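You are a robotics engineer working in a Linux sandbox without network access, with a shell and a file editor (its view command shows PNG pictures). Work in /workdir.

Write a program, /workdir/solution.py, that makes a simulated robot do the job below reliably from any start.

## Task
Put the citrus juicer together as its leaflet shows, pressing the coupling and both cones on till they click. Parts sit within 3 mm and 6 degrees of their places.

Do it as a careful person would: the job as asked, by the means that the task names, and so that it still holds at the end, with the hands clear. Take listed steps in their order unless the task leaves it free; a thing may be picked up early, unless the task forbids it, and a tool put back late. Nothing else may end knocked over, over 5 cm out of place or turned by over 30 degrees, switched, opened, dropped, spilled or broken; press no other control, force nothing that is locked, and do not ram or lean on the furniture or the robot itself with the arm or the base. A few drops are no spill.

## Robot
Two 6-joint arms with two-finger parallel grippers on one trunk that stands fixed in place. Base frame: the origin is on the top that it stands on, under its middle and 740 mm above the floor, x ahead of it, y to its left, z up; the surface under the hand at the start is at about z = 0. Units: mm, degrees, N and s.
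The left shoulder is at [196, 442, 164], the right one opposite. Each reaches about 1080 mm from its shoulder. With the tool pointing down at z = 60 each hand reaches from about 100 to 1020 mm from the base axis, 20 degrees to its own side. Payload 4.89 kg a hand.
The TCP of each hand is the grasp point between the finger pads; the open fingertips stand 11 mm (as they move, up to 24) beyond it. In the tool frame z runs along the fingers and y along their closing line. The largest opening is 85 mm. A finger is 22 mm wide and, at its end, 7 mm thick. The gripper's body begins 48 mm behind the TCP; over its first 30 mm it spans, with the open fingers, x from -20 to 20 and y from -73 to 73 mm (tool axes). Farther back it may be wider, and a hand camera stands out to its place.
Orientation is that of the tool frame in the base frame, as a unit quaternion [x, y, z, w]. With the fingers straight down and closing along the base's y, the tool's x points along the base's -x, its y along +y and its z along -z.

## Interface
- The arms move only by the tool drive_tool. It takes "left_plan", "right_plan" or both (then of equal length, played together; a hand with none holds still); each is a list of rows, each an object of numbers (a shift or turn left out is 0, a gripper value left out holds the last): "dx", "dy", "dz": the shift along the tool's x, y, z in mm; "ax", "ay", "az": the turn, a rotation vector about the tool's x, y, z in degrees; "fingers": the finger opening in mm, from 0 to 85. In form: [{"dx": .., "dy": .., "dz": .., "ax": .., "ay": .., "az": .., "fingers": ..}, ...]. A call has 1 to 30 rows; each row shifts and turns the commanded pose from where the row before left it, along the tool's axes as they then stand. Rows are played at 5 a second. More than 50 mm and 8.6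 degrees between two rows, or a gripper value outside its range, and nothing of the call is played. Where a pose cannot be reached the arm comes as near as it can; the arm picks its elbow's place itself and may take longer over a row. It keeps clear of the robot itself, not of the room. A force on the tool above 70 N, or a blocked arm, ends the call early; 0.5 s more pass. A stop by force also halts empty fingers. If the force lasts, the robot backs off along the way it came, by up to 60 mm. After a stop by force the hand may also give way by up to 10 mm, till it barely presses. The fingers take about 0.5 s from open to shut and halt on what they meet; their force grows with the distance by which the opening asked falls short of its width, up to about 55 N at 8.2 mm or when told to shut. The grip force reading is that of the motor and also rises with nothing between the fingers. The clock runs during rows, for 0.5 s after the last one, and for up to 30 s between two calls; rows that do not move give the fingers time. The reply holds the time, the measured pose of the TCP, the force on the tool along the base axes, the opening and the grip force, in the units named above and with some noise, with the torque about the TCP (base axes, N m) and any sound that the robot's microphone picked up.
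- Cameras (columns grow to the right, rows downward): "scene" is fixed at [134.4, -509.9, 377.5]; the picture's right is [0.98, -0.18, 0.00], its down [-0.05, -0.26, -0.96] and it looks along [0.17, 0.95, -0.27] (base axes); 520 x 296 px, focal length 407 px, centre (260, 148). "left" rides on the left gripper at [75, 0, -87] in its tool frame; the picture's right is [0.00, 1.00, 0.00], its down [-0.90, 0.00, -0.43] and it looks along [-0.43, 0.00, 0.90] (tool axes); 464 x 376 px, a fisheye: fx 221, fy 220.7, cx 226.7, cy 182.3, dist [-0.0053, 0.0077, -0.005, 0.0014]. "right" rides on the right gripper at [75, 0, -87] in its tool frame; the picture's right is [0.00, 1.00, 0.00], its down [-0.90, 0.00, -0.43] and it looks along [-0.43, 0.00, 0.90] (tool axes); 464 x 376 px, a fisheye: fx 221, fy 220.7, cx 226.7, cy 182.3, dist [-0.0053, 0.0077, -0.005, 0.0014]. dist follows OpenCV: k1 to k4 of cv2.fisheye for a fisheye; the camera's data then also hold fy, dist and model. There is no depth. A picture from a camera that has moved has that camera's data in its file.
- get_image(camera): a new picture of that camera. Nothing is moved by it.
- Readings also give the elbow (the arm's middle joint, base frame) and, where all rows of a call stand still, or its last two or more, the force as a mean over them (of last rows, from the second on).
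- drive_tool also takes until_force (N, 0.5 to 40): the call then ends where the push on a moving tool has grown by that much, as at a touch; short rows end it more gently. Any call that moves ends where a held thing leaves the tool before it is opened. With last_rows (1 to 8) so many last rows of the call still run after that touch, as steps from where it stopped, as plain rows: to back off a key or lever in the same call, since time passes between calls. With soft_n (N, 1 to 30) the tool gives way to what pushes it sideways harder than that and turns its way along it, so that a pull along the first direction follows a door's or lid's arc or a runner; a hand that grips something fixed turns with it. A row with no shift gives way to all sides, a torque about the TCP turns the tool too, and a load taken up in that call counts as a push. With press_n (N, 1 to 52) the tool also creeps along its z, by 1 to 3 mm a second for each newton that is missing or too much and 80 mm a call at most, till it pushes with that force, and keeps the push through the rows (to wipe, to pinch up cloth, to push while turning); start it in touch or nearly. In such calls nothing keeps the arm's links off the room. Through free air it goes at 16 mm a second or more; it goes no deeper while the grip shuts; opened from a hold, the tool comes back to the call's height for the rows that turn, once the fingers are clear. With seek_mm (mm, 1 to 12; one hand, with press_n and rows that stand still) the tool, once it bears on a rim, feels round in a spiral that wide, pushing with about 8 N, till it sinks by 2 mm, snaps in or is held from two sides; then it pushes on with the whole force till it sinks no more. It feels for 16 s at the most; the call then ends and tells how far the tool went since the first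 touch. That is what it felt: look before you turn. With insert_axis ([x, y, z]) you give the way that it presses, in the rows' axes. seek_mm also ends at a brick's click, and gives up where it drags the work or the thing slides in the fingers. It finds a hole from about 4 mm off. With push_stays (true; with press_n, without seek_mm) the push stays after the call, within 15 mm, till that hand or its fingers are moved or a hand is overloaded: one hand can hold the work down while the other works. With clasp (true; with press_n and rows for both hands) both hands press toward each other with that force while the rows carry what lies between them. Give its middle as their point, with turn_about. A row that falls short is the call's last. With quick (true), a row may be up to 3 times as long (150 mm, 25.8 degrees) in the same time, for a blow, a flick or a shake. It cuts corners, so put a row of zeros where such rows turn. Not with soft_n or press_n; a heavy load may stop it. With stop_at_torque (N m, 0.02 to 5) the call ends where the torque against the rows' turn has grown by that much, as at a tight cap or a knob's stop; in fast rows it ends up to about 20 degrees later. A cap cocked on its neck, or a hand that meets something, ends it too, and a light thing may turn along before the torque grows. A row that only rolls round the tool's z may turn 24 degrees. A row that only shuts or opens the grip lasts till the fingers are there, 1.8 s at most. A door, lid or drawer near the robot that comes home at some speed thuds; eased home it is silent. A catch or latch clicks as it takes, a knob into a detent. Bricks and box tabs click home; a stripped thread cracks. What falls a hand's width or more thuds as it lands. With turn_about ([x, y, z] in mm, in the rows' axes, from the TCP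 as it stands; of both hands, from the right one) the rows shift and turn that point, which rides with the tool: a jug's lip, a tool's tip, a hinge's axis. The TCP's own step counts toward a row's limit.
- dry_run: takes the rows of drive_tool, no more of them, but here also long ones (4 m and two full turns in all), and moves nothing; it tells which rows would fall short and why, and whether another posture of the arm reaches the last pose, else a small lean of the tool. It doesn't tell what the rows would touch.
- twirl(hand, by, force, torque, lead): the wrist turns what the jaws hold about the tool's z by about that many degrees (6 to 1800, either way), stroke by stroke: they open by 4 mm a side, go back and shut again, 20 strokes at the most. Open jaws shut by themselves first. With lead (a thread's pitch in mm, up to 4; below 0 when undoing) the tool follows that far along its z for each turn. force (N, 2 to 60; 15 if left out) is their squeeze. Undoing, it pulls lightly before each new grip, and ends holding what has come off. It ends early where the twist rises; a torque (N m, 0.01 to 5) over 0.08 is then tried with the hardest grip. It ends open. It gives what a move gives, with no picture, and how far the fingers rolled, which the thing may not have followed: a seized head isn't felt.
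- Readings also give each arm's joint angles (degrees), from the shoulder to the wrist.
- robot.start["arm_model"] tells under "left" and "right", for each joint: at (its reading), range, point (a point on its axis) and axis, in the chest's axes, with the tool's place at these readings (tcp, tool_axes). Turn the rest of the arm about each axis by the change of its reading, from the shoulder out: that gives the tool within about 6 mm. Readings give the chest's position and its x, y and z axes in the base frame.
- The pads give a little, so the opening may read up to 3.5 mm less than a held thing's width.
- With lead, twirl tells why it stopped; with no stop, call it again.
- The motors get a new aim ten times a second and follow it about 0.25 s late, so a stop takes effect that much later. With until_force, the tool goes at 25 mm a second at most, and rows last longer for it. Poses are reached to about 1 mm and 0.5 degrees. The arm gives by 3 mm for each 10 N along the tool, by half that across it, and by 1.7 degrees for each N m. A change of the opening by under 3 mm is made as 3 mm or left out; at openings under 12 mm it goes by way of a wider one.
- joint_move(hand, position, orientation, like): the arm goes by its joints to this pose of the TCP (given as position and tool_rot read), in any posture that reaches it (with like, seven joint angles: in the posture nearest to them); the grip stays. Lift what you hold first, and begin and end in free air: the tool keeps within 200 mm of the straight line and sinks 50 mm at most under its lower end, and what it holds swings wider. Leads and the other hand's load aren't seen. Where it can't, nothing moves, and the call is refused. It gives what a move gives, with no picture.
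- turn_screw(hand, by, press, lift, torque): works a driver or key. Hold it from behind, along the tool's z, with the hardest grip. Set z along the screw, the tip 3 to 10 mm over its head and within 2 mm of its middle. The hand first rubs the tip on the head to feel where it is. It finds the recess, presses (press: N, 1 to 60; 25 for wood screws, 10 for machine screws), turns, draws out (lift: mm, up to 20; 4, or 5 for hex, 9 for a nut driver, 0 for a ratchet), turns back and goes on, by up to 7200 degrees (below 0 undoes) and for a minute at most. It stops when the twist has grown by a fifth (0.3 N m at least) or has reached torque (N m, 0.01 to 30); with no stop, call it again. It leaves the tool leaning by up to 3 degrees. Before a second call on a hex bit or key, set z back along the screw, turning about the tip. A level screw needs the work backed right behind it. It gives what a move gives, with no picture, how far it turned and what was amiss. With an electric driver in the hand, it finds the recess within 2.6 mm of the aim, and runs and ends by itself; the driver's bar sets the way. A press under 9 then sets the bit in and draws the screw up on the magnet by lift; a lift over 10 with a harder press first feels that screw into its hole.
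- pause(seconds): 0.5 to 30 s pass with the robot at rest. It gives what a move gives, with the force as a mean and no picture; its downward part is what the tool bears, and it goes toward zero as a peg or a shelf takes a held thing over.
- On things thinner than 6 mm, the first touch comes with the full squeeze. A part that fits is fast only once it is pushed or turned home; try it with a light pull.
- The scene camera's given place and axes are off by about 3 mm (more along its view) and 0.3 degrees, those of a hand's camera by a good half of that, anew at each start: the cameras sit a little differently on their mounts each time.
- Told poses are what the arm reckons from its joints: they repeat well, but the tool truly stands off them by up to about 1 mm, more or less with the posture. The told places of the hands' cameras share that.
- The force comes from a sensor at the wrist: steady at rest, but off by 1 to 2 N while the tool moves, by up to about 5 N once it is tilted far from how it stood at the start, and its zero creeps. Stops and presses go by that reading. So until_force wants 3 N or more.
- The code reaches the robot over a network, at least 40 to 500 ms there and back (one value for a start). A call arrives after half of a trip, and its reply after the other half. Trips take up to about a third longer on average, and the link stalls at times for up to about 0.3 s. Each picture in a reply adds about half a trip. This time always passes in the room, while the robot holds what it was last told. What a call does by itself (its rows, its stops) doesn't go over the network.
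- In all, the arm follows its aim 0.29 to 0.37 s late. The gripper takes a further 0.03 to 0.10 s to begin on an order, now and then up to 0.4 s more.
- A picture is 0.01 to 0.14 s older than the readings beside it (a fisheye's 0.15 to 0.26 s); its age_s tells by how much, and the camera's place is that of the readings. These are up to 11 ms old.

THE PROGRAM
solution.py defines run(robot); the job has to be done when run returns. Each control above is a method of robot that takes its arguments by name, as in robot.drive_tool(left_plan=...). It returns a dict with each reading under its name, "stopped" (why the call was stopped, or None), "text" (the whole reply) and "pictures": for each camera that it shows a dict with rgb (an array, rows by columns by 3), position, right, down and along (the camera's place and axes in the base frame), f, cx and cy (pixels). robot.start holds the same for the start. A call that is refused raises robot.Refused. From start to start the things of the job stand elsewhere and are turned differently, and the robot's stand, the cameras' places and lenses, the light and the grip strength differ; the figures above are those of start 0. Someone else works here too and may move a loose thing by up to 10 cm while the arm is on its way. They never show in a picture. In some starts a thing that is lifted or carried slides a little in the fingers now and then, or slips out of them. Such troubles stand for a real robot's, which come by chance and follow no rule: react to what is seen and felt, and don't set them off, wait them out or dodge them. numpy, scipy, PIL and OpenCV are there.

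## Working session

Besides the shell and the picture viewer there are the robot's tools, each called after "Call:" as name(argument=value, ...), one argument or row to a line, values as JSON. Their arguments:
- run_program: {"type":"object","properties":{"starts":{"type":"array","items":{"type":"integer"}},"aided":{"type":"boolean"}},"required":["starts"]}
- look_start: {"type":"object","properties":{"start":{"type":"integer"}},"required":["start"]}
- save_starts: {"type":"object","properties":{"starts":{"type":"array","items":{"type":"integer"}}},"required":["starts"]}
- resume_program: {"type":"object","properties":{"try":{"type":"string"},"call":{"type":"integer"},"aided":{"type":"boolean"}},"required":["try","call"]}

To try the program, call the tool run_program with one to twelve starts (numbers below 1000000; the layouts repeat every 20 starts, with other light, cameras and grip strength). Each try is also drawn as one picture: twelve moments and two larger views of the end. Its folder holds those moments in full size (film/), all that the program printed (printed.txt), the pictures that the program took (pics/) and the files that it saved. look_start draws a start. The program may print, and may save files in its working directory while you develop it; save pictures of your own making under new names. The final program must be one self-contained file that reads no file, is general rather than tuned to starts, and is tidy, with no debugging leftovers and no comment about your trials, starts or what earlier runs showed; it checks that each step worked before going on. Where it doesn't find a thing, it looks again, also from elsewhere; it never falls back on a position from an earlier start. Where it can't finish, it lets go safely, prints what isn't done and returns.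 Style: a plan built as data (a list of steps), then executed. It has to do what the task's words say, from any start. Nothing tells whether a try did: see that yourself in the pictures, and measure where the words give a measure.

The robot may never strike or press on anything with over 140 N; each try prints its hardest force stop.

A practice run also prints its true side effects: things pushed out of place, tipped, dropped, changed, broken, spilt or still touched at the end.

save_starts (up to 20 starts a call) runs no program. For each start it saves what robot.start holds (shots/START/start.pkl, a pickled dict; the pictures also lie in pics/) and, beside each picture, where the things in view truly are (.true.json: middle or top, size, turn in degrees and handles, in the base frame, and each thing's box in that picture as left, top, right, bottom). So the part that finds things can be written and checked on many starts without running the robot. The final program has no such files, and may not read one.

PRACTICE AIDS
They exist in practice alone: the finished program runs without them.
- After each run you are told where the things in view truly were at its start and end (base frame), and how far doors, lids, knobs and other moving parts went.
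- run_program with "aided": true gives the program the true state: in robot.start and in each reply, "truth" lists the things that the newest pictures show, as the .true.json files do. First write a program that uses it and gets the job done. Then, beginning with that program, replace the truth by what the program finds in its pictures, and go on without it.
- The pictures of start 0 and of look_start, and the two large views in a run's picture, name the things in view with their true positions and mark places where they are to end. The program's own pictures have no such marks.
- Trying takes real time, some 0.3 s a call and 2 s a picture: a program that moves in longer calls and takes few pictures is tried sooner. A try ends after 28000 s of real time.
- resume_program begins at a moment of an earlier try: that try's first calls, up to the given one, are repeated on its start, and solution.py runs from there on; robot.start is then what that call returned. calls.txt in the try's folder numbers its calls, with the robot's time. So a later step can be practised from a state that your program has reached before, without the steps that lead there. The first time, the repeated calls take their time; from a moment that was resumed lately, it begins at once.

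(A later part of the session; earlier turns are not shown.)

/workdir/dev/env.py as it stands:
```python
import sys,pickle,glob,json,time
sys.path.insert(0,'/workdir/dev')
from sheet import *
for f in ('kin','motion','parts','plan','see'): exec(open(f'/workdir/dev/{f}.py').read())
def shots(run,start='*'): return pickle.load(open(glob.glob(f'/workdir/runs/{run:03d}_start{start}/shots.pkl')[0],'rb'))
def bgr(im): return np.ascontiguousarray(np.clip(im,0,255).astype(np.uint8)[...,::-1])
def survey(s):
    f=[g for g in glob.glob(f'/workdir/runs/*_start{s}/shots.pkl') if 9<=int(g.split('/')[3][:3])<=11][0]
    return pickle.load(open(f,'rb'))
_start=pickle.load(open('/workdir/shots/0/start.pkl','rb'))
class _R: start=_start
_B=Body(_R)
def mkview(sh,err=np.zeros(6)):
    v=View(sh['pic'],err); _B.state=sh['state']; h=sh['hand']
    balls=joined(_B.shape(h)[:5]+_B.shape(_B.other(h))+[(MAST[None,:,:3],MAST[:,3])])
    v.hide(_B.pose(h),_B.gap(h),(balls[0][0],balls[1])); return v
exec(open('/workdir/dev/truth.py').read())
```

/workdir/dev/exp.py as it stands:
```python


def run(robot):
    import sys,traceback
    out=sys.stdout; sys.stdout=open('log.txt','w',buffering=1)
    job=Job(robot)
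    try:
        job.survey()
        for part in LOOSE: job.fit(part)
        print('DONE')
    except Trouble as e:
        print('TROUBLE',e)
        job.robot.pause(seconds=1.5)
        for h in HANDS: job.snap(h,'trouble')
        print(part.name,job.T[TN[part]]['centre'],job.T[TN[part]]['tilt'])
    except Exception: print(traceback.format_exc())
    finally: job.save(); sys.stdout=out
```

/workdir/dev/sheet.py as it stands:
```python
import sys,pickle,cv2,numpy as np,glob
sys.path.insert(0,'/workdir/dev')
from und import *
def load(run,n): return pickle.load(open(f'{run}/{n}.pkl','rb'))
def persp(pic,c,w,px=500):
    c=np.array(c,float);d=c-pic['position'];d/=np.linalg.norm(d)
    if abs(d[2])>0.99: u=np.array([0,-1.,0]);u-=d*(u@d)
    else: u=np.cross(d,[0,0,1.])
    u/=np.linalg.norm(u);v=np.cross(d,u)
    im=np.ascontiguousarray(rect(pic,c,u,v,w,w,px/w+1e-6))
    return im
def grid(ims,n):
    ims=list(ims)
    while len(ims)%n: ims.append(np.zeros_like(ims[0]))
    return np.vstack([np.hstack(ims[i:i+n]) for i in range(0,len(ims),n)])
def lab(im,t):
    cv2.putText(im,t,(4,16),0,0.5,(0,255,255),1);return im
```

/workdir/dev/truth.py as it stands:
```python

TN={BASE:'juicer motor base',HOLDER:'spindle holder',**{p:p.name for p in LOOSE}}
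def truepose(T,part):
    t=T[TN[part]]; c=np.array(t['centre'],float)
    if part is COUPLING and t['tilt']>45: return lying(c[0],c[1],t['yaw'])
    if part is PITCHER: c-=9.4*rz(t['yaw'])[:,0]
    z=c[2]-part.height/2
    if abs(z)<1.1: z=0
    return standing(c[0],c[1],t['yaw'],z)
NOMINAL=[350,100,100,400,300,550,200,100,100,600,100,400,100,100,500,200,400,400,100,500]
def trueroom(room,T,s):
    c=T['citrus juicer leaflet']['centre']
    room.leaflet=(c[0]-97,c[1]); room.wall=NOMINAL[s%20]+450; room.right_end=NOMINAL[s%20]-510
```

Call:
run_program(
  starts=[0,1,3,5,10,17],
  aided=true,
)

```text
start 0: the program ran to its end; ended at 69 s after 52 calls; force stops 0; side effects: none; picture: runs/020_start0/film.png
truly, at the start (base frame, mm): juicer motor base middle [350.0, 291.0, 37.0], turned 0.0 degrees; drive spindle middle [209.0, 456.0, 31.0], turned -65.0 degrees; juice pitcher middle [445.0, 516.0, 30.0], turned 0.0 degrees; pulp basket middle [421.0, 120.0, 13.0], turned -41.0 degrees; pulp control ring middle [188.0, 322.0, 12.0], turned 35.0 degrees; dust cover middle [334.0, 731.0, 32.0], turned -39.0 degrees; drive coupling middle [384.0, 396.0, 11.0], turned -76.0 degrees; lime cone middle [289.0, 69.0, 17.0], turned -173.0 degrees; lemon cone middle [286.0, 534.0, 23.0], turned -175.0 degrees; brass thumb nut middle [326.0, -175.0, 8.0], turned -90.0 degrees; brass thumb nut middle [271.0, -175.0, 8.0], turned -90.0 degrees; glass vase middle [441.0, -305.0, 50.0], turned -90.0 degrees; stand post middle [276.0, -247.0, 51.0], turned -90.0 degrees; glass vase middle [361.0, -305.0, 50.0], turned -90.0 degrees; spindle holder middle [209.0, 456.0, 9.0], turned -65.0 degrees; stand post middle [276.0, -303.0, 51.0], turned -90.0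 degrees
truly, at the end (base frame, mm): juicer motor base middle [350.0, 291.0, 37.0], turned 0.0 degrees; drive spindle middle [209.0, 456.0, 31.0], turned -65.0 degrees; juice pitcher middle [445.0, 516.0, 30.0], turned 0.0 degrees; pulp basket middle [421.0, 120.0, 13.0], turned -41.0 degrees; pulp control ring middle [188.0, 322.0, 12.0], turned 35.0 degrees; dust cover middle [334.0, 731.0, 32.0], turned -39.0 degrees; drive coupling middle [347.0, 418.0, 11.0], turned -150.0 degrees; lime cone middle [289.0, 69.0, 17.0], turned -173.0 degrees; lemon cone middle [286.0, 534.0, 23.0], turned -175.0 degrees; spindle holder middle [209.0, 456.0, 9.0], turned -65.0 degrees; citrus juicer leaflet middle [643.0, 362.0, 133.0], turned -90.0 degrees; stand post middle [276.0, -247.0, 51.0], turned -90.0 degrees; glass vase middle [361.0, -305.0, 50.0], turned -90.0 degrees; glass vase middle [441.0, -305.0, 50.0], turned -90.0 degrees; stand post middle [276.0, -303.0, 51.0], turned -90.0 degrees; brass thumb nut middle [326.0, -175.0, 8.0], turned -90.0 degrees

start 1: the program ran to its end; ended at 397 s after 299 calls; force stops 0; side effects: none; picture: runs/020_start1/film.png
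truly, at the start (base frame, mm): juicer motor base middle [408.0, 129.0, 37.0], turned 104.0 degrees; drive spindle middle [244.0, 199.0, 31.0], turned -72.0 degrees; juice pitcher middle [443.0, 290.0, 30.0], turned 1.0 degrees; pulp basket middle [413.0, -54.0, 13.0], turned 8.0 degrees; pulp control ring middle [209.0, -155.0, 12.0], turned 42.0 degrees; dust cover middle [402.0, 461.0, 32.0], turned 153.0 degrees; drive coupling middle [166.0, 206.0, 11.0], turned -88.0 degrees; lime cone middle [289.0, 21.0, 17.0], turned -62.0 degrees; lemon cone middle [253.0, 400.0, 23.0], turned -73.0 degrees; citrus juicer leaflet middle [640.0, 100.0, 133.0], turned -90.0 degrees; spindle holder middle [244.0, 199.0, 9.0], turned -72.0 degrees
truly, at the end (base frame, mm): juicer motor base middle [409.0, 129.0, 37.0], turned 104.0 degrees; drive spindle middle [409.0, 129.0, 103.0], turned 162.0 degrees; juice pitcher middle [406.0, 140.0, 92.0], turned 104.0 degrees; pulp basket middle [409.0, 130.0, 119.0], turned 104.0 degrees; pulp control ring middle [409.0, 130.0, 121.0], turned 104.0 degrees; dust cover middle [408.0, 129.0, 157.0], turned 103.0 degrees; lime cone middle [409.0, 129.0, 133.0], turned -166.0 degrees; lemon cone middle [409.0, 129.0, 142.0], turned 104.0 degrees; citrus juicer leaflet middle [640.0, 100.0, 133.0], turned -90.0 degrees; spindle holder middle [244.0, 199.0, 9.0], turned -72.0 degrees

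start 3: the program ran to its end; ended at 60 s after 42 calls; force stops 0; side effects: none; picture: runs/020_start3/film.png
truly, at the start (base frame, mm): juicer motor base middle [215.0, 355.0, 37.0], turned 177.0 degrees; drive spindle middle [198.0, 486.0, 31.0], turned -117.0 degrees; juice pitcher middle [429.0, 668.0, 30.0], turned -79.0 degrees; pulp basket middle [211.0, 176.0, 13.0], turned -133.0 degrees; pulp control ring middle [381.0, 51.0, 12.0], turned -102.0 degrees; dust cover middle [176.0, 638.0, 32.0], turned 98.0 degrees; drive coupling middle [343.0, 304.0, 11.0], turned 33.0 degrees; lime cone middle [476.0, 489.0, 17.0], turned 37.0 degrees; lemon cone middle [361.0, 457.0, 23.0], turned 101.0 degrees; spindle holder middle [198.0, 486.0, 9.0], turned -117.0 degrees; brass thumb nut middle [326.0, -125.0, 8.0], turned -90.0 degrees; brass thumb nut middle [271.0, -125.0, 8.0], turned -90.0 degrees; stand post middle [276.0, -197.0, 51.0], turned -90.0 degrees; glass vase middle [361.0, -255.0, 50.0], turned -90.0 degrees; glass vase middle [441.0, -255.0, 50.0], turned -90.0 degrees; stand post middle [276.0, -253.0, 51.0], turned -90.0 degrees
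truly, at the end (base frame, mm): juicer motor base middle [215.0, 355.0, 37.0], turned 177.0 degrees; drive spindle middle [198.0, 486.0, 31.0], turned -117.0 degrees; juice pitcher middle [429.0, 668.0, 30.0], turned -79.0 degrees; pulp basket middle [211.0, 176.0, 13.0], turned -133.0 degrees; pulp control ring middle [381.0, 51.0, 12.0], turned -102.0 degrees; dust cover middle [176.0, 638.0, 32.0], turned 98.0 degrees; drive coupling middle [300.0, 259.0, 11.0], turned 146.0 degrees; lime cone middle [476.0, 489.0, 17.0], turned 37.0 degrees; lemon cone middle [361.0, 457.0, 23.0], turned 101.0 degrees; spindle holder middle [198.0, 486.0, 9.0], turned -117.0 degrees; glass vase middle [361.0, -255.0, 50.0], turned -90.0 degrees; stand post middle [276.0, -197.0, 51.0], turned -90.0 degrees; glass vase middle [441.0, -255.0, 50.0], turned -90.0 degrees; stand post middle [276.0, -253.0, 51.0], turned -90.0 degrees; citrus juicer leaflet middle [650.0, 377.0, 133.0], turned -90.0 degrees; brass thumb nut middle [326.0, -125.0, 8.0], turned -90.0 degrees

start 5: the program ran to its end; ended at 70 s after 54 calls; force stops 0; side effects: none; picture: runs/020_start5/film.png
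truly, at the start (base frame, mm): juicer motor base middle [371.0, 539.0, 37.0], turned -5.0 degrees; drive spindle middle [211.0, 554.0, 31.0], turned -103.0 degrees; juice pitcher middle [423.0, 716.0, 30.0], turned -22.0 degrees; pulp basket middle [386.0, 322.0, 13.0], turned -91.0 degrees; pulp control ring middle [232.0, 344.0, 12.0], turned 138.0 degrees; dust cover middle [393.0, 898.0, 32.0], turned 7.0 degrees; drive coupling middle [273.0, 459.0, 11.0], turned 49.0 degrees; lime cone middle [492.0, 559.0, 17.0], turned -107.0 degrees; lemon cone middle [143.0, 673.0, 23.0], turned 28.0 degrees; spindle holder middle [211.0, 554.0, 9.0], turned -103.0 degrees; citrus juicer leaflet middle [640.0, 550.0, 133.0], turned -90.0 degrees; stand post middle [276.0, -47.0, 51.0], turned -90.0 degrees; glass vase middle [361.0, -105.0, 50.0], turned -90.0 degrees; glass vase middle [441.0, -105.0, 50.0], turned -90.0 degrees; brass thumb nut middle [326.0, 25.0, 8.0], turned -90.0 degrees; stand post middle [276.0, -103.0, 51.0], turned -90.0 degrees
truly, at the end (base frame, mm): juicer motor base middle [371.0, 539.0, 37.0], turned -5.0 degrees; drive spindle middle [211.0, 554.0, 31.0], turned -103.0 degrees; juice pitcher middle [423.0, 716.0, 30.0], turned -22.0 degrees; pulp basket middle [386.0, 322.0, 13.0], turned -91.0 degrees; pulp control ring middle [232.0, 344.0, 12.0], turned 138.0 degrees; dust cover middle [393.0, 898.0, 32.0], turned 7.0 degrees; drive coupling middle [319.0, 420.0, 11.0], turned 29.0 degrees; lime cone middle [492.0, 559.0, 17.0], turned -107.0 degrees; lemon cone middle [143.0, 673.0, 23.0], turned 28.0 degrees; spindle holder middle [211.0, 554.0, 9.0], turned -103.0 degrees; citrus juicer leaflet middle [640.0, 550.0, 133.0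], turned -90.0 degrees

start 10: the program ran to its end; ended at 339 s after 286 calls; force stops 0; side effects: none; picture: runs/020_start10/film.png
truly, at the start (base frame, mm): juicer motor base middle [395.0, 120.0, 37.0], turned 77.0 degrees; drive spindle middle [242.0, 199.0, 31.0], turned -91.0 degrees; juice pitcher middle [432.0, 272.0, 30.0], turned -1.0 degrees; pulp basket middle [435.0, -71.0, 13.0], turned 89.0 degrees; pulp control ring middle [451.0, -234.0, 12.0], turned 105.0 degrees; dust cover middle [461.0, 427.0, 32.0], turned 179.0 degrees; drive coupling middle [238.0, -104.0, 11.0], turned 171.0 degrees; lime cone middle [506.0, 80.0, 17.0], turned 95.0 degrees; lemon cone middle [275.0, 49.0, 23.0], turned 97.0 degrees; citrus juicer leaflet middle [640.0, 100.0, 133.0], turned -90.0 degrees; spindle holder middle [242.0, 199.0, 9.0], turned -91.0 degrees; brass thumb nut middle [326.0, -425.0, 8.0], turned -90.0 degrees
truly, at the end (base frame, mm): juicer motor base middle [392.0, 119.0, 37.0], turned 76.0 degrees; juice pitcher middle [394.0, 128.0, 92.0], turned 76.0 degrees; pulp basket middle [393.0, 119.0, 119.0], turned 76.0 degrees; pulp control ring middle [393.0, 119.0, 121.0], turned 76.0 degrees; dust cover middle [392.0, 119.0, 157.0], turned 76.0 degrees; lemon cone middle [392.0, 119.0, 142.0], turned 166.0 degrees; spindle holder middle [242.0, 199.0, 9.0], turned -91.0 degrees; citrus juicer leaflet middle [640.0, 100.0, 133.0], turned -90.0 degrees

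start 17: the program ran to its end; ended at 144 s after 96 calls; force stops 0; side effects: none; picture: runs/020_start17/film.png
truly, at the start (base frame, mm): juicer motor base middle [408.0, 391.0, 37.0], turned 45.0 degrees; drive spindle middle [274.0, 549.0, 31.0], turned -87.0 degrees; juice pitcher middle [438.0, 620.0, 30.0], turned 5.0 degrees; pulp basket middle [449.0, 212.0, 13.0], turned -75.0 degrees; pulp control ring middle [265.0, 116.0, 12.0], turned -163.0 degrees; dust cover middle [136.0, 600.0, 32.0], turned 14.0 degrees; drive coupling middle [174.0, 366.0, 11.0], turned -150.0 degrees; lime cone middle [198.0, 243.0, 17.0], turned -19.0 degrees; lemon cone middle [276.0, 366.0, 23.0], turned 88.0 degrees; brass thumb nut middle [326.0, -125.0, 8.0], turned -90.0 degrees; spindle holder middle [274.0, 549.0, 9.0], turned -87.0 degrees; brass thumb nut middle [271.0, -125.0, 8.0], turned -90.0 degrees; stand post middle [276.0, -197.0, 51.0], turned -90.0 degrees; glass vase middle [361.0, -255.0, 50.0], turned -90.0 degrees; glass vase middle [441.0, -255.0, 50.0], turned -90.0 degrees; stand post middle [276.0, -253.0, 51.0], turned -90.0 degrees
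truly, at the end (base frame, mm): juicer motor base middle [407.0, 389.0, 37.0], turned 45.0 degrees; drive spindle middle [274.0, 549.0, 31.0], turned -87.0 degrees; juice pitcher middle [438.0, 620.0, 30.0], turned 5.0 degrees; pulp basket middle [449.0, 212.0, 13.0], turned -75.0 degrees; pulp control ring middle [265.0, 116.0, 12.0], turned -163.0 degrees; dust cover middle [136.0, 600.0, 32.0], turned 14.0 degrees; drive coupling middle [405.0, 389.0, 82.0], turned -135.0 degrees; lime cone middle [198.0, 243.0, 17.0], turned -19.0 degrees; lemon cone middle [276.0, 366.0, 23.0], turned 88.0 degrees; citrus juicer leaflet middle [640.0, 400.0, 133.0], turned -90.0 degrees; spindle holder middle [274.0, 549.0, 9.0], turned -87.0 degrees
```

```bash
cd /workdir; for d in runs/020_*; do echo "== $d"; grep -E "SLID|MOVED|TROUBLE|DONE|Error|placed|stopped|heard" $d/log.txt | grep -v "sank and bears" | cut -c1-170; tail -1 $d/log.txt; done
```

```text
== runs/020_start0
31 l drive coupling     lifted       z=136.5 F=[0.2, -0.1, -0.3] gap=22.0 inhand [-28.7   0.7 106.2] yaw 0 tilt 90 SLID
37 l drive coupling     over rest    z=136.2 F=[-0.1, -0.2, 0.1] gap=22.0 inhand [-28.9  -0.7 105.8] yaw 0 tilt 90 SLID
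   MOVED drive coupling [19. 90.] [357.5        407.00961894  11.        ] [360.99038106 425.5         11.        ] True
TROUBLE the fingers didn't close on the drive coupling
drive coupling [347.0, 418.0, 11.0] 90
== runs/020_start1
24 l drive coupling     lifted       z=135.6 F=[-1.1, -0.3, 0.5] gap=22.0 inhand [-77.    0.4  77.9] yaw 0 tilt 91 SLID
   placed motor base [0. 0. 0.] yaw 0 0
   heard snap
   placed drive coupling [1. 0. 0.] yaw 2 0
   placed motor base [1. 0. 0.] yaw 0 0
   placed drive spindle [0. 0. 0.] yaw 0 0
   placed motor base [0. 0. 0.] yaw 0 0
   placed juice pitcher [ 0.3 -0.1  0. ] yaw 0 0
   placed motor base [0. 0. 0.] yaw 0 0
   placed pulp basket [0. 2. 0.] yaw 0 0
   placed motor base [0. 0. 0.] yaw 0 0
   placed pulp control ring [0.  2.  0.5] yaw 0 0
   placed motor base [0. 0. 0.] yaw 0 0
   heard snap
   stopped stopped in row 4 (right hand): the held thing left the tool; the commanded pose is now the measured one
   placed lime cone [0. 0. 0.] yaw 1 0
   placed motor base [0. 0. 0.] yaw 0 0
   heard snap
   placed lemon cone [0. 0. 0.] yaw 0 1
   placed motor base [0. 0. 0.] yaw 0 0
   placed dust cover [-1.  0.  1.] yaw 1 0
DONE
DONE
== runs/020_start10
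19 r drive coupling     lifted       z=136.2 F=[-2.4, 0.4, 0.2] gap=22.1 inhand [68.6 -0.3 86.1] yaw 0 tilt 91 SLID
   placed motor base [0. 0. 0.] yaw 0 0
55 r drive coupling     in 2.7       z=93.1 F=[8.5, 0.3, 7.6] gap=22.1 inhand [ 0.   0.1 -0.5] yaw 0 tilt 4 SLID
   heard snap
   placed drive coupling [-3. -1.  0.] yaw 3 0
   placed motor base [-3. -1.  0.] yaw 1 0
   placed drive spindle [0. 0. 0.] yaw 0 0
   placed motor base [0. 0. 0.] yaw 0 0
   placed juice pitcher [-1.3 -0.1  0. ] yaw 0 0
   placed motor base [0. 0. 0.] yaw 0 0
   placed pulp basket [0. 0. 0.] yaw 0 0
   placed motor base [0. 0. 0.] yaw 0 0
   placed pulp control ring [1.  1.  0.5] yaw 0 0
   placed motor base [0. 0. 0.] yaw 0 0
   heard snap
   stopped stopped in row 2 (left hand): the held thing left the tool; the commanded pose is now the measured one
   placed lime cone [ 0. -1.  0.] yaw 0 0
   placed motor base [0. 0. 0.] yaw 0 0
   heard snap
   placed lemon cone [0. 0. 0.] yaw 0 0
   placed motor base [0. 0. 0.] yaw 0 0
   placed dust cover [0. 0. 1.] yaw 0 0
DONE
DONE
== runs/020_start17
33 l drive coupling     lifted       z=136.2 F=[-1.0, 0.4, 0.2] gap=30.0 inhand [-70.7   0.2  83.5] yaw 0 tilt 91 SLID
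36 l drive coupling     over rest    z=136.9 F=[-1.0, 0.8, 0.6] gap=30.0 inhand [-70.7   0.5  84.3] yaw 0 tilt 90 SLID
63 r drive coupling     lifted       z=136.0 F=[-0.7, 0.0, 0.6] gap=22.0 inhand [66.2  0.6 87.2] yaw 0 tilt 90 SLID
   placed motor base [0. 0. 0.] yaw 0 0
TROUBLE the drive coupling didn't click
drive coupling [405.0, 389.0, 82.0] 6
== runs/020_start3
37 l drive coupling     lifted       z=134.5 F=[-0.8, -0.4, -0.3] gap=21.6 inhand [  1.5   0.7 110.3] yaw 0 tilt 91 SLID
43 l drive coupling     over rest    z=134.5 F=[-0.4, 0.3, 0.2] gap=21.6 inhand [  0.9  -0.4 110.3] yaw 0 tilt 91 SLID
   MOVED drive coupling [78. 94.] [358.5        313.99038106  11.        ] [312.43556359 250.61210645  11.        ] True
TROUBLE the drive coupling has moved
drive coupling [300.0, 259.0, 11.0] 90
== runs/020_start5
29 l drive coupling     lifted       z=136.8 F=[-0.5, 0.3, -0.4] gap=22.1 inhand [-28.2  -0.4 106.3] yaw 0 tilt 91 SLID
34 l drive coupling     over rest    z=136.5 F=[-0.2, 0.2, 0.0] gap=21.4 inhand [-27.8  -0.5 106.1] yaw 0 tilt 92 SLID
   MOVED drive coupling [21. 89.] [312.5        432.99038106  11.        ] [305.88070439 412.7278557   11.        ] True
TROUBLE the fingers didn't close on the drive coupling
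drive coupling [319.0, 420.0, 11.0] 90
```

```bash
cd /workdir && for s in 17 10 3; do echo == $s; head -24 runs/020_start$s/log.txt | cut -c1-150; done; echo; grep -v "placed\|at pick\|closed\|lifted\|over seat\|left " runs/020_start1/log.txt | cut -c1-140
```

```text
== 17
28 l drive coupling     at pick      z=26.8 F=[-1.3, 0.6, 0.8] gap=44.5 
30 l drive coupling     closed       z=26.9 F=[-1.3, 0.4, 1.1] gap=30.0 
33 l drive coupling     lifted       z=136.2 F=[-1.0, 0.4, 0.2] gap=30.0 inhand [-70.7   0.2  83.5] yaw 0 tilt 91 SLID
36 l drive coupling     over rest    z=136.9 F=[-1.0, 0.8, 0.6] gap=30.0 inhand [-70.7   0.5  84.3] yaw 0 tilt 90 SLID
58 r drive coupling     at pick      z=26.5 F=[-0.4, 0.1, 1.1] gap=36.5 
60 r drive coupling     closed       z=26.6 F=[-0.7, 0.2, 1.4] gap=22.0 
63 r drive coupling     lifted       z=136.0 F=[-0.7, 0.0, 0.6] gap=22.0 inhand [66.2  0.6 87.2] yaw 0 tilt 90 SLID
   placed motor base [0. 0. 0.] yaw 0 0
70 r drive coupling     over seat    z=180.5 F=[-1.2, 0.2, 0.8] gap=22.0 inhand [-0.4 -0.1  0.7] yaw -0 tilt 0
75 r drive coupling     touch 10.0   z=100.7 F=[-1.2, 1.2, 0.9] gap=22.0 
92 r                    sought       z=97.0 F=[-5.1, -10.8, 10.2] gap=22.0 
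98 r                    pushed       z=96.6 F=[-5.2, -11.4, 22.5] gap=22.0 
99 r drive coupling     in 5.8       z=96.5 F=[-4.6, -9.5, 9.6] gap=22.0 inhand [-0.8  0.2  0.8] yaw -0 tilt 1
104 r drive coupling     left         z=136.4 F=[-0.8, 0.0, 0.5] gap=30.0 
116 r drive coupling     on top 5.3   z=123.3 F=[-0.2, -0.1, 1.6] gap=8.0 
137 r                    pushed       z=121.5 F=[-6.7, -7.0, 51.2] gap=8.4 
TROUBLE the drive coupling didn't click
drive coupling [405.0, 389.0, 82.0] 6
== 10
14 r drive coupling     at pick      z=26.2 F=[-2.2, 0.8, 0.7] gap=36.4 
16 r drive coupling     closed       z=26.2 F=[-2.4, 0.8, 1.4] gap=22.1 
19 r drive coupling     lifted       z=136.2 F=[-2.4, 0.4, 0.2] gap=22.1 inhand [68.6 -0.3 86.1] yaw 0 tilt 91 SLID
   placed motor base [0. 0. 0.] yaw 0 0
28 r drive coupling     over seat    z=180.6 F=[-2.9, 0.9, -0.1] gap=22.1 inhand [ 0.1 -0.4  0.5] yaw 0 tilt 0
32 r drive coupling     touch 7.0    z=97.4 F=[-1.5, 1.6, -4.6] gap=22.1 
50 r                    sought       z=93.5 F=[8.7, 0.1, 7.5] gap=22.1 
54 r                    pushed       z=93.2 F=[8.0, -0.7, 20.8] gap=22.1 
55 r drive coupling     in 2.7       z=93.1 F=[8.5, 0.3, 7.6] gap=22.1 inhand [ 0.   0.1 -0.5] yaw 0 tilt 4 SLID
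58 r drive coupling     left         z=134.2 F=[-2.8, 1.8, -0.5] gap=29.9 
67 r drive coupling     on top 4.1   z=120.1 F=[0.8, -0.1, 1.0] gap=8.2 
   heard snap
74 r                    pushed       z=116.7 F=[0.2, 0.8, 15.6] gap=8.2 
   placed drive coupling [-3. -1.  0.] yaw 3 0
86 r drive spindle      at pick      z=49.6 F=[0.2, 0.2, 0.6] gap=27.2 
88 r drive spindle      closed       z=49.6 F=[0.7, 0.1, 0.9] gap=12.9 
91 r drive spindle      lifted       z=159.5 F=[-0.2, 0.0, -0.7] gap=12.9 inhand [ 0.   0.1 -0.1] yaw -0 tilt 0
   placed motor base [-3. -1.  0.] yaw 1 0
96 r drive spindle      over seat    z=211.3 F=[-0.5, 0.3, -0.2] gap=12.9 inhand [ 0.7  0.  -0.3] yaw 0 tilt 0
101 r drive spindle      touch 0.2    z=121.8 F=[0.1, 0.4, 0.9] gap=12.9 
101 r drive spindle      in 0.2       z=121.8 F=[0.1, 0.4, 0.9] gap=12.9 inhand [ 0.3 -0.1  0.2] yaw 0 tilt 0
104 r drive spindle      left         z=166.3 F=[0.3, 0.1, 0.0] gap=21.1 
   placed drive spindle [0. 0. 0.] yaw 0 0
118 l juice pitcher      at pick      z=45.4 F=[-0.3, 0.1, 0.4] gap=44.5 
== 3
31 l drive coupling     at pick      z=24.2 F=[-0.2, 0.1, 1.2] gap=36.3 
33 l drive coupling     closed       z=24.3 F=[0.0, 0.6, 0.9] gap=21.6 
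37 l drive coupling     lifted       z=134.5 F=[-0.8, -0.4, -0.3] gap=21.6 inhand [  1.5   0.7 110.3] yaw 0 tilt 91 SLID
43 l drive coupling     over rest    z=134.5 F=[-0.4, 0.3, 0.2] gap=21.6 inhand [  0.9  -0.4 110.3] yaw 0 tilt 91 SLID
   MOVED drive coupling [78. 94.] [358.5        313.99038106  11.        ] [312.43556359 250.61210645  11.        ] True
TROUBLE the drive coupling has moved
drive coupling [300.0, 259.0, 11.0] 90

33 l drive coupling     touch 8.4    z=101.2 F=[-1.2, -0.2, -1.7] gap=22.0 
42 l                    sought       z=98.2 F=[-1.3, -0.8, -1.3] gap=22.0 
49 l                    pushed       z=96.7 F=[-1.8, -0.4, 20.8] gap=22.0 
50 l drive coupling     in 3.9       z=96.7 F=[-0.4, -1.3, 2.5] gap=22.0 inhand [-1.1 -0.6  0.1] yaw -0 tilt 1
60 l drive coupling     on top 4.4   z=120.4 F=[-0.3, 0.7, 1.3] gap=7.6 
   heard snap
70 l                    pushed       z=115.7 F=[-2.4, 1.4, 24.2] gap=7.6 
107 r drive spindle      touch -0.3   z=121.8 F=[0.0, 0.1, 1.0] gap=12.7 
107 r drive spindle      in -0.3      z=121.8 F=[0.0, 0.1, 1.0] gap=12.7 inhand [ 0.2 -0.  -0.3] yaw -0 tilt 0
146 l juice pitcher      touch 0.2    z=107.0 F=[0.3, 0.5, 0.7] gap=30.0 
146 l juice pitcher      in 0.2       z=107.0 F=[0.3, 0.5, 0.7] gap=30.0 inhand [ 0.3 -0.3  0.2] yaw 0 tilt 0
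181 l pulp basket        touch 10.8   z=142.7 F=[-0.5, 0.6, 1.9] gap=22.0 
189 l                    sought       z=132.8 F=[-0.1, 0.4, 1.5] gap=22.0 
189 l pulp basket        in 0.9       z=132.8 F=[-0.1, 0.4, 1.5] gap=22.0 inhand [-0.2  0.2  0.9] yaw 0 tilt 0
226 r pulp control ring  touch 0.8    z=148.9 F=[0.0, 0.6, 1.2] gap=6.0 
226 r pulp control ring  in 0.8       z=148.9 F=[0.0, 0.6, 1.2] gap=6.0 inhand [-0.5  0.   0.4] yaw 0 tilt 0
257 r lime cone          touch 2.1    z=143.8 F=[-0.3, -0.2, 1.1] gap=36.0 
264 r                    pushed       z=143.1 F=[-1.2, -2.0, 21.6] gap=36.0 
266 r lime cone          in 1.9       z=143.6 F=[-0.8, -0.5, 3.1] gap=36.0 inhand [ 0.3 -0.8  0.9] yaw -0 tilt 0
275 r lime cone          on top 0.7   z=171.7 F=[0.4, 0.0, 1.2] gap=12.5 
   heard snap
290 r                    pushed       z=168.8 F=[-0.1, 0.7, 33.5] gap=13.6 
327 r lemon cone         touch 0.9    z=142.5 F=[0.3, 0.1, 1.8] gap=54.0 
335 r                    pushed       z=141.6 F=[-0.5, -0.3, 21.2] gap=54.0 
336 r lemon cone         in 0.7       z=142.3 F=[-0.2, 0.0, 3.5] gap=54.0 inhand [-0.5  0.7 -0.3] yaw 0 tilt 0
345 r lemon cone         on top 1.0   z=186.0 F=[-0.3, 0.1, 1.1] gap=15.5 
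   heard snap
355 r                    pushed       z=183.1 F=[1.6, 0.6, 22.1] gap=16.4 
391 r dust cover         touch 1.0    z=203.4 F=[0.3, -0.1, 1.7] gap=21.6 
391 r dust cover         in 1.0       z=203.4 F=[0.3, -0.1, 1.7] gap=21.6 inhand [-0.2 -0.2  0.1] yaw -1 tilt 0
DONE
```

```bash
cd /workdir && sed -n 1,42p runs/020_start3/calls.txt | tr '\n' ';'; python - <<'E'
exec(open('/workdir/dev/env.py').read())
for st in (3,5):
  for s in shots(20,st): 
    h=s['hand']; t=s['truth'].get('drive coupling'); print(s['tag'],h,s['state']['time_s'],s['state'][h+'_position'],s['state'][h+'_tool_rot'],t and (t['centre'],t['yaw'],t['tilt']))
E
```

```text
1 1.2 s drive_tool;2 2.3 s drive_tool;3 2.5 s dry_run;4 5.0 s drive_tool;5 5.3 s get_image;6 5.8 s dry_run;7 10.7 s drive_tool;8 10.9 s get_image;9 11.4 s dry_run;10 14.1 s drive_tool;11 14.3 s get_image;12 14.8 s dry_run;13 18.3 s drive_tool;14 18.6 s get_image;15 19.8 s dry_run;16 23.5 s drive_tool;17 23.8 s get_image;18 26.9 s drive_tool;19 27.2 s get_image;20 28.4 s drive_tool;21 30.9 s drive_tool;22 31.2 s get_image;23 33.1 s drive_tool;24 33.4 s get_image;25 35.2 s drive_tool;26 36.9 s drive_tool;27 37.2 s get_image;28 37.6 s dry_run;29 43.3 s drive_tool;30 43.6 s get_image;31 45.4 s drive_tool;32 48.0 s drive_tool;33 49.7 s drive_tool;34 51.4 s drive_tool;35 51.8 s dry_run;36 54.5 s drive_tool;37 54.8 s get_image;38 56.3 s drive_tool;39 56.6 s get_image;40 59.0 s pause;41 59.3 s get_image;42 59.7 s get_image;survey right 5.0 [369.3, -200.3, 330.1] [-0.001, 0.995, 0.002, -0.102] ([343.0, 304.0, 11.0], 33.0, 91)
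survey left 10.7 [368.6, 99.1, 329.2] [0.002, 0.995, 0.003, -0.104] ([343.0, 304.0, 11.0], 33.0, 91)
survey left 14.1 [369.5, 400.0, 328.8] [0.001, 0.994, -0.002, -0.105] ([343.0, 304.0, 11.0], 33.0, 91)
survey left 18.3 [370.5, 699.5, 329.4] [0.001, 0.995, -0.001, -0.104] ([343.0, 304.0, 11.0], 33.0, 91)
locate left 23.5 [344.3, 304.4, 113.6] [-0.286, 0.958, 0.001, -0.001] ([343.0, 304.0, 11.0], 33.0, 91)
locate left 26.9 [344.0, 305.0, 69.2] [-0.286, 0.958, 0.0, -0.001] ([343.0, 304.0, 11.0], 33.0, 91)
at pick left 30.9 [344.3, 304.9, 24.2] [-0.281, 0.96, -0.001, 0.003] ([343.0, 304.0, 11.0], 33.0, 91)
closed left 33.1 [344.2, 304.8, 24.3] [-0.282, 0.959, -0.001, 0.002] ([343.0, 304.0, 11.0], 45.0, 91)
lifted left 36.9 [344.4, 305.2, 134.5] [-0.282, 0.959, -0.001, 0.002] ([342.0, 304.0, 121.0], 44.0, 91)
over rest left 43.3 [349.3, 298.8, 134.5] [0.866, 0.501, -0.001, 0.0] ([350.0, 301.0, 121.0], -124.0, 91)
locate left 54.5 [328.5, 264.9, 106.9] [0.819, 0.47, 0.285, -0.163] ([351.0, 301.0, 11.0], -120.0, 91)
locate left 56.3 [344.1, 290.3, 71.4] [0.82, 0.471, 0.283, -0.161] ([300.0, 259.0, 11.0], 146.0, 90)
trouble left 56.3 [344.1, 290.3, 71.4] [0.82, 0.471, 0.283, -0.161] ([300.0, 259.0, 11.0], 146.0, 90)
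trouble right 56.3 [369.5, -199.8, 330.2] [-0.001, 0.995, 0.001, -0.102] ([300.0, 259.0, 11.0], 146.0, 90)
survey right 4.5 [369.5, -199.7, 330.3] [-0.002, 0.995, 0.001, -0.104] ([273.0, 459.0, 11.0], 49.0, 91)
survey left 8.0 [369.7, 100.0, 330.4] [0.0, 0.995, 0.001, -0.102] ([273.0, 459.0, 11.0], 49.0, 91)
survey left 11.0 [369.6, 400.0, 329.4] [-0.001, 0.995, -0.001, -0.105] ([273.0, 459.0, 11.0], 49.0, 91)
survey left 14.1 [369.9, 699.8, 329.3] [0.0, 0.995, -0.003, -0.104] ([273.0, 459.0, 11.0], 49.0, 91)
locate left 17.7 [283.7, 471.9, 115.0] [-0.412, 0.901, -0.054, -0.121] ([273.0, 459.0, 11.0], 49.0, 91)
locate left 19.8 [276.1, 463.2, 71.8] [-0.412, 0.902, -0.053, -0.119] ([273.0, 459.0, 11.0], 49.0, 91)
at pick left 23.8 [275.9, 462.8, 26.8] [-0.412, 0.902, -0.053, -0.118] ([273.0, 459.0, 11.0], 49.0, 91)
closed left 25.6 [276.0, 462.9, 26.9] [-0.412, 0.902, -0.053, -0.118] ([273.0, 459.0, 11.0], 50.0, 91)
lifted left 29.2 [276.0, 462.7, 136.8] [-0.412, 0.902, -0.053, -0.118] ([273.0, 459.0, 121.0], 50.0, 91)
over rest left 33.9 [322.9, 415.7, 136.5] [0.495, 0.859, 0.065, -0.112] ([320.0, 420.0, 122.0], 12.0, 92)
locate right 50.7 [340.1, 384.2, 106.8] [0.472, 0.82, 0.163, -0.282] ([319.0, 420.0, 11.0], 29.0, 90)
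locate right 55.9 [319.7, 420.5, 114.8] [-0.25, 0.968, 0.0, 0.0] ([319.0, 420.0, 11.0], 29.0, 90)
locate right 58.2 [319.7, 420.8, 69.8] [-0.25, 0.968, 0.0, 0.0] ([319.0, 420.0, 11.0], 29.0, 90)
at pick right 62.2 [319.7, 420.5, 24.5] [-0.25, 0.968, 0.0, 0.0] ([319.0, 420.0, 11.0], 29.0, 90)
closed right 64.1 [319.6, 420.4, 24.6] [-0.25, 0.968, 0.0, 0.0] ([319.0, 420.0, 11.0], 29.0, 90)
trouble left 67.3 [480.8, 285.9, 571.3] [-0.002, 1.0, 0.001, 0.002] ([319.0, 420.0, 11.0], 29.0, 90)
trouble right 67.3 [319.7, 420.6, 84.4] [-0.25, 0.968, 0.0, 0.0] ([319.0, 420.0, 11.0], 29.0, 90)
```

```bash
cd /workdir && ls && wc -l dev/*.py && cat mk.sh && cat dev/kin.py
```

```text
dev
mk.sh
pics
runs
shots
solution.py
start0
tab.py
v
   48 dev/aid.py
   17 dev/env.py
   17 dev/exp.py
   39 dev/exp_dry.py
   11 dev/exp_survey.py
   56 dev/geo.py
  163 dev/job.py
  159 dev/kin.py
   47 dev/lib0.py
   76 dev/mech.py
  237 dev/motion.py
  131 dev/parts.py
  101 dev/plan.py
   17 dev/reach.py
   67 dev/see.py
   17 dev/sheet.py
    6 dev/show.py
   13 dev/truth.py
   13 dev/und.py
   25 dev/why.py
 1260 total
#!/bin/bash
cd /workdir; cat dev/kin.py dev/motion.py dev/parts.py dev/plan.py dev/truth.py dev/aid.py dev/job.py dev/exp.py > solution.py
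import math
from dataclasses import dataclass
from typing import NamedTuple

import cv2
import numpy as np
from scipy import ndimage
from scipy.optimize import least_squares
from scipy.sparse.csgraph import shortest_path
from scipy.spatial.transform import Rotation

UP = np.array([0.0, 0.0, 1.0])
DOWN = np.diag([-1.0, 1.0, -1.0])
HANDS = ("left", "right")


def turn(vector):
    return Rotation.from_rotvec(vector, degrees=True).as_matrix()


def turn_of(matrix):
    return Rotation.from_matrix(matrix).as_rotvec(degrees=True)


def rz(angle):
    return turn([0.0, 0.0, angle])


def ry(angle):
    return turn([0.0, angle, 0.0])


def unit(vector):
    return vector / np.maximum(np.linalg.norm(vector, axis=-1, keepdims=True), 1e-9)


def wrap(angle, period=360.0):
    return (angle + period / 2) % period - period / 2


def apply(axes, vector):
    return (axes @ np.asarray(vector, float)[..., None])[..., 0]


def compose(outer, inner):
    return outer[0] + apply(outer[1], inner[0]), outer[1] @ inner[1]


def inverse(pose):
    return -pose[1].T @ pose[0], pose[1].T


def raised(pose, height, back=0.0):
    return pose[0] + height * UP - back * pose[1][..., 2], pose[1]


def heading_of(vector):
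    return math.degrees(math.atan2(vector[1], vector[0]))


def circle(radius, height, count=72):
    angle = np.linspace(0, 2 * np.pi, count, endpoint=False)
    return np.stack([radius * np.cos(angle), radius * np.sin(angle), np.full(count, float(height))], axis=-1)


def tip_reach(gap):
    return float(np.interp(gap, [0, 20, 40, 60, 85], [24.0, 24.0, 22.7, 18.9, 11.0]))


def hand_balls(gap):
    tip, half = tip_reach(gap), gap / 2
    balls = [(0, 0, -135, 42), (0, 0, -105, 40), (82, 0, -98, 26), (52, 0, -112, 16)]
    for s in (-1, 1):
        balls += [(0, s * 18, -74, 27), (0, s * (46 + 0.12 * gap), -68, 19), (0, s * (33 + 0.25 * gap), tip - 68, 17),
                  (0, s * (half + 14), tip - 48, 16), (0, s * (half + 5), tip - 28, 12),
                  (6, s * (half + 3.5), tip - 7, 6), (-6, s * (half + 3.5), tip - 7, 6)]
    return np.array(balls, float)


class Arm:
    LATERAL, SHOULDER_OUT, ELBOW_OUT, UPPER, FORE, WRIST, TOOL = 134.0, 138.0, 7.0, 425.0, 392.0, 100.0, 242.0

    def __init__(self, hand, start):
        model = start["arm_model"][hand]
        self.side = 1.0 if hand == "left" else -1.0
        self.root = np.array(start["chest position"]) + model["point"][0]
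        self.limits = np.delete(np.array(model["range"]), 2, axis=0)

    def frames(self, joints):
        q = np.radians(np.atleast_2d(joints))[:, :, None]
        heading = -self.side * q[:, 0]
        ahead = np.hstack([np.cos(heading), np.sin(heading), 0 * heading])
        inward = self.side * np.cross(ahead, UP)
        elbow = self.root + self.UPPER * (np.sin(q[:, 1]) * ahead + np.cos(q[:, 1]) * UP)
        fore = q[:, 1] + q[:, 2]
        wrist = elbow + self.FORE * (np.sin(fore) * ahead + np.cos(fore) * UP)
        pitch = fore - q[:, 3]
        out = np.cos(pitch) * ahead - np.sin(pitch) * UP
        z = -(np.cos(pitch) * UP + np.sin(pitch) * ahead) * np.sin(q[:, 4]) + inward * np.cos(q[:, 4])
        x = -out * np.cos(q[:, 5]) + self.side * np.cross(z, out) * np.sin(q[:, 5])
        centre = wrist + self.LATERAL * inward + self.WRIST * out
        return inward, elbow, wrist, out, centre, np.stack([x, np.cross(z, x), z], axis=-1)

    def pose(self, joints):
        *_, centre, axes = self.frames(joints)
        return centre + self.TOOL * axes[..., 2], axes

    def joints(self, position, axes):
        axes = np.reshape(axes, (-1, 3, 3))
        z = axes[..., 2]
        centre = np.reshape(position, (-1, 3)) - self.TOOL * z - self.root
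        with np.errstate(invalid="ignore"):
            heading = np.arctan2(centre[:, 1], centre[:, 0]) + self.side * np.arcsin(self.LATERAL / np.hypot(*centre[:, :2].T))
            ahead = np.stack([np.cos(heading), np.sin(heading), 0 * heading], axis=-1)
            inward = self.side * np.cross(ahead, UP)
            out = unit(self.side * np.cross(inward, z))
            wrist = centre - self.WRIST * out
            far, high = (wrist * ahead).sum(-1), wrist[:, 2]
            bend = np.arccos((far ** 2 + high ** 2 - self.UPPER ** 2 - self.FORE ** 2) / (2 * self.UPPER * self.FORE))
            lift = np.arctan2(far, high) - np.arctan2(self.FORE * np.sin(bend), self.UPPER + self.FORE * np.cos(bend))
            pitch = np.arctan2(-out[:, 2], (out * ahead).sum(-1))
            x = axes[..., 0]
            roll = np.arctan2(self.side * (x * np.cross(z, out)).sum(-1), -(x * out).sum(-1))
            q = np.degrees(np.stack([-self.side * heading, lift, bend, lift + bend - pitch,
                                     np.arccos((z * inward).sum(-1)), roll], axis=-1))
        return q

    def links(self, joints):
        inward, elbow, wrist, out, centre, axes = self.frames(joints)
        root = self.root + 0 * inward
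        z = axes[..., 2]
        return [(root - 140 * UP, root + 20 * UP, 62, 4),
                (root + 60 * inward, root + 158 * inward, 60, 3),
                (root + 138 * inward + 0.15 * (elbow - root), root + 138 * inward + 0.9 * (elbow - root), 52, 7),
                (elbow + 20 * inward, elbow + 147 * inward, 58, 4),
                (elbow + 7 * inward + 0.15 * (wrist - elbow), wrist + 7 * inward, 41, 9),
                (wrist - 13 * inward, wrist + 127 * inward, 42, 5),
                (centre - 110 * out, centre + 10 * out, 42, 4),
                (centre - 20 * z, centre + 80 * z, 42, 4)]

    def balls(self, joints, gap, load=()):
        groups = []
        for a, b, radius, count in self.links(joints):
            points = a[:, None] + np.linspace(0, 1, count)[:, None] * (b - a)[:, None]
            groups.append((points, np.full(count, float(radius))))
        position, axes = self.pose(joints)
        local = np.vstack([hand_balls(gap), np.reshape(load, (-1, 4))])
        groups.append((position[:, None] + local[:, :3] @ axes.transpose(0, 2, 1), local[:, 3]))
        return groups


def between(first, second):
    (p, r), (q, s) = first, second
    square = (p ** 2).sum(-1)[:, :, None] + (q ** 2).sum(-1)[:, None, :] - 2 * p @ q.transpose(0, 2, 1)
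    return (np.sqrt(np.maximum(square, 0)) - r[:, None] - s).min(axis=(1, 2))


def joined(groups):
    return np.concatenate([g[0] for g in groups], axis=1), np.concatenate([g[1] for g in groups])
```

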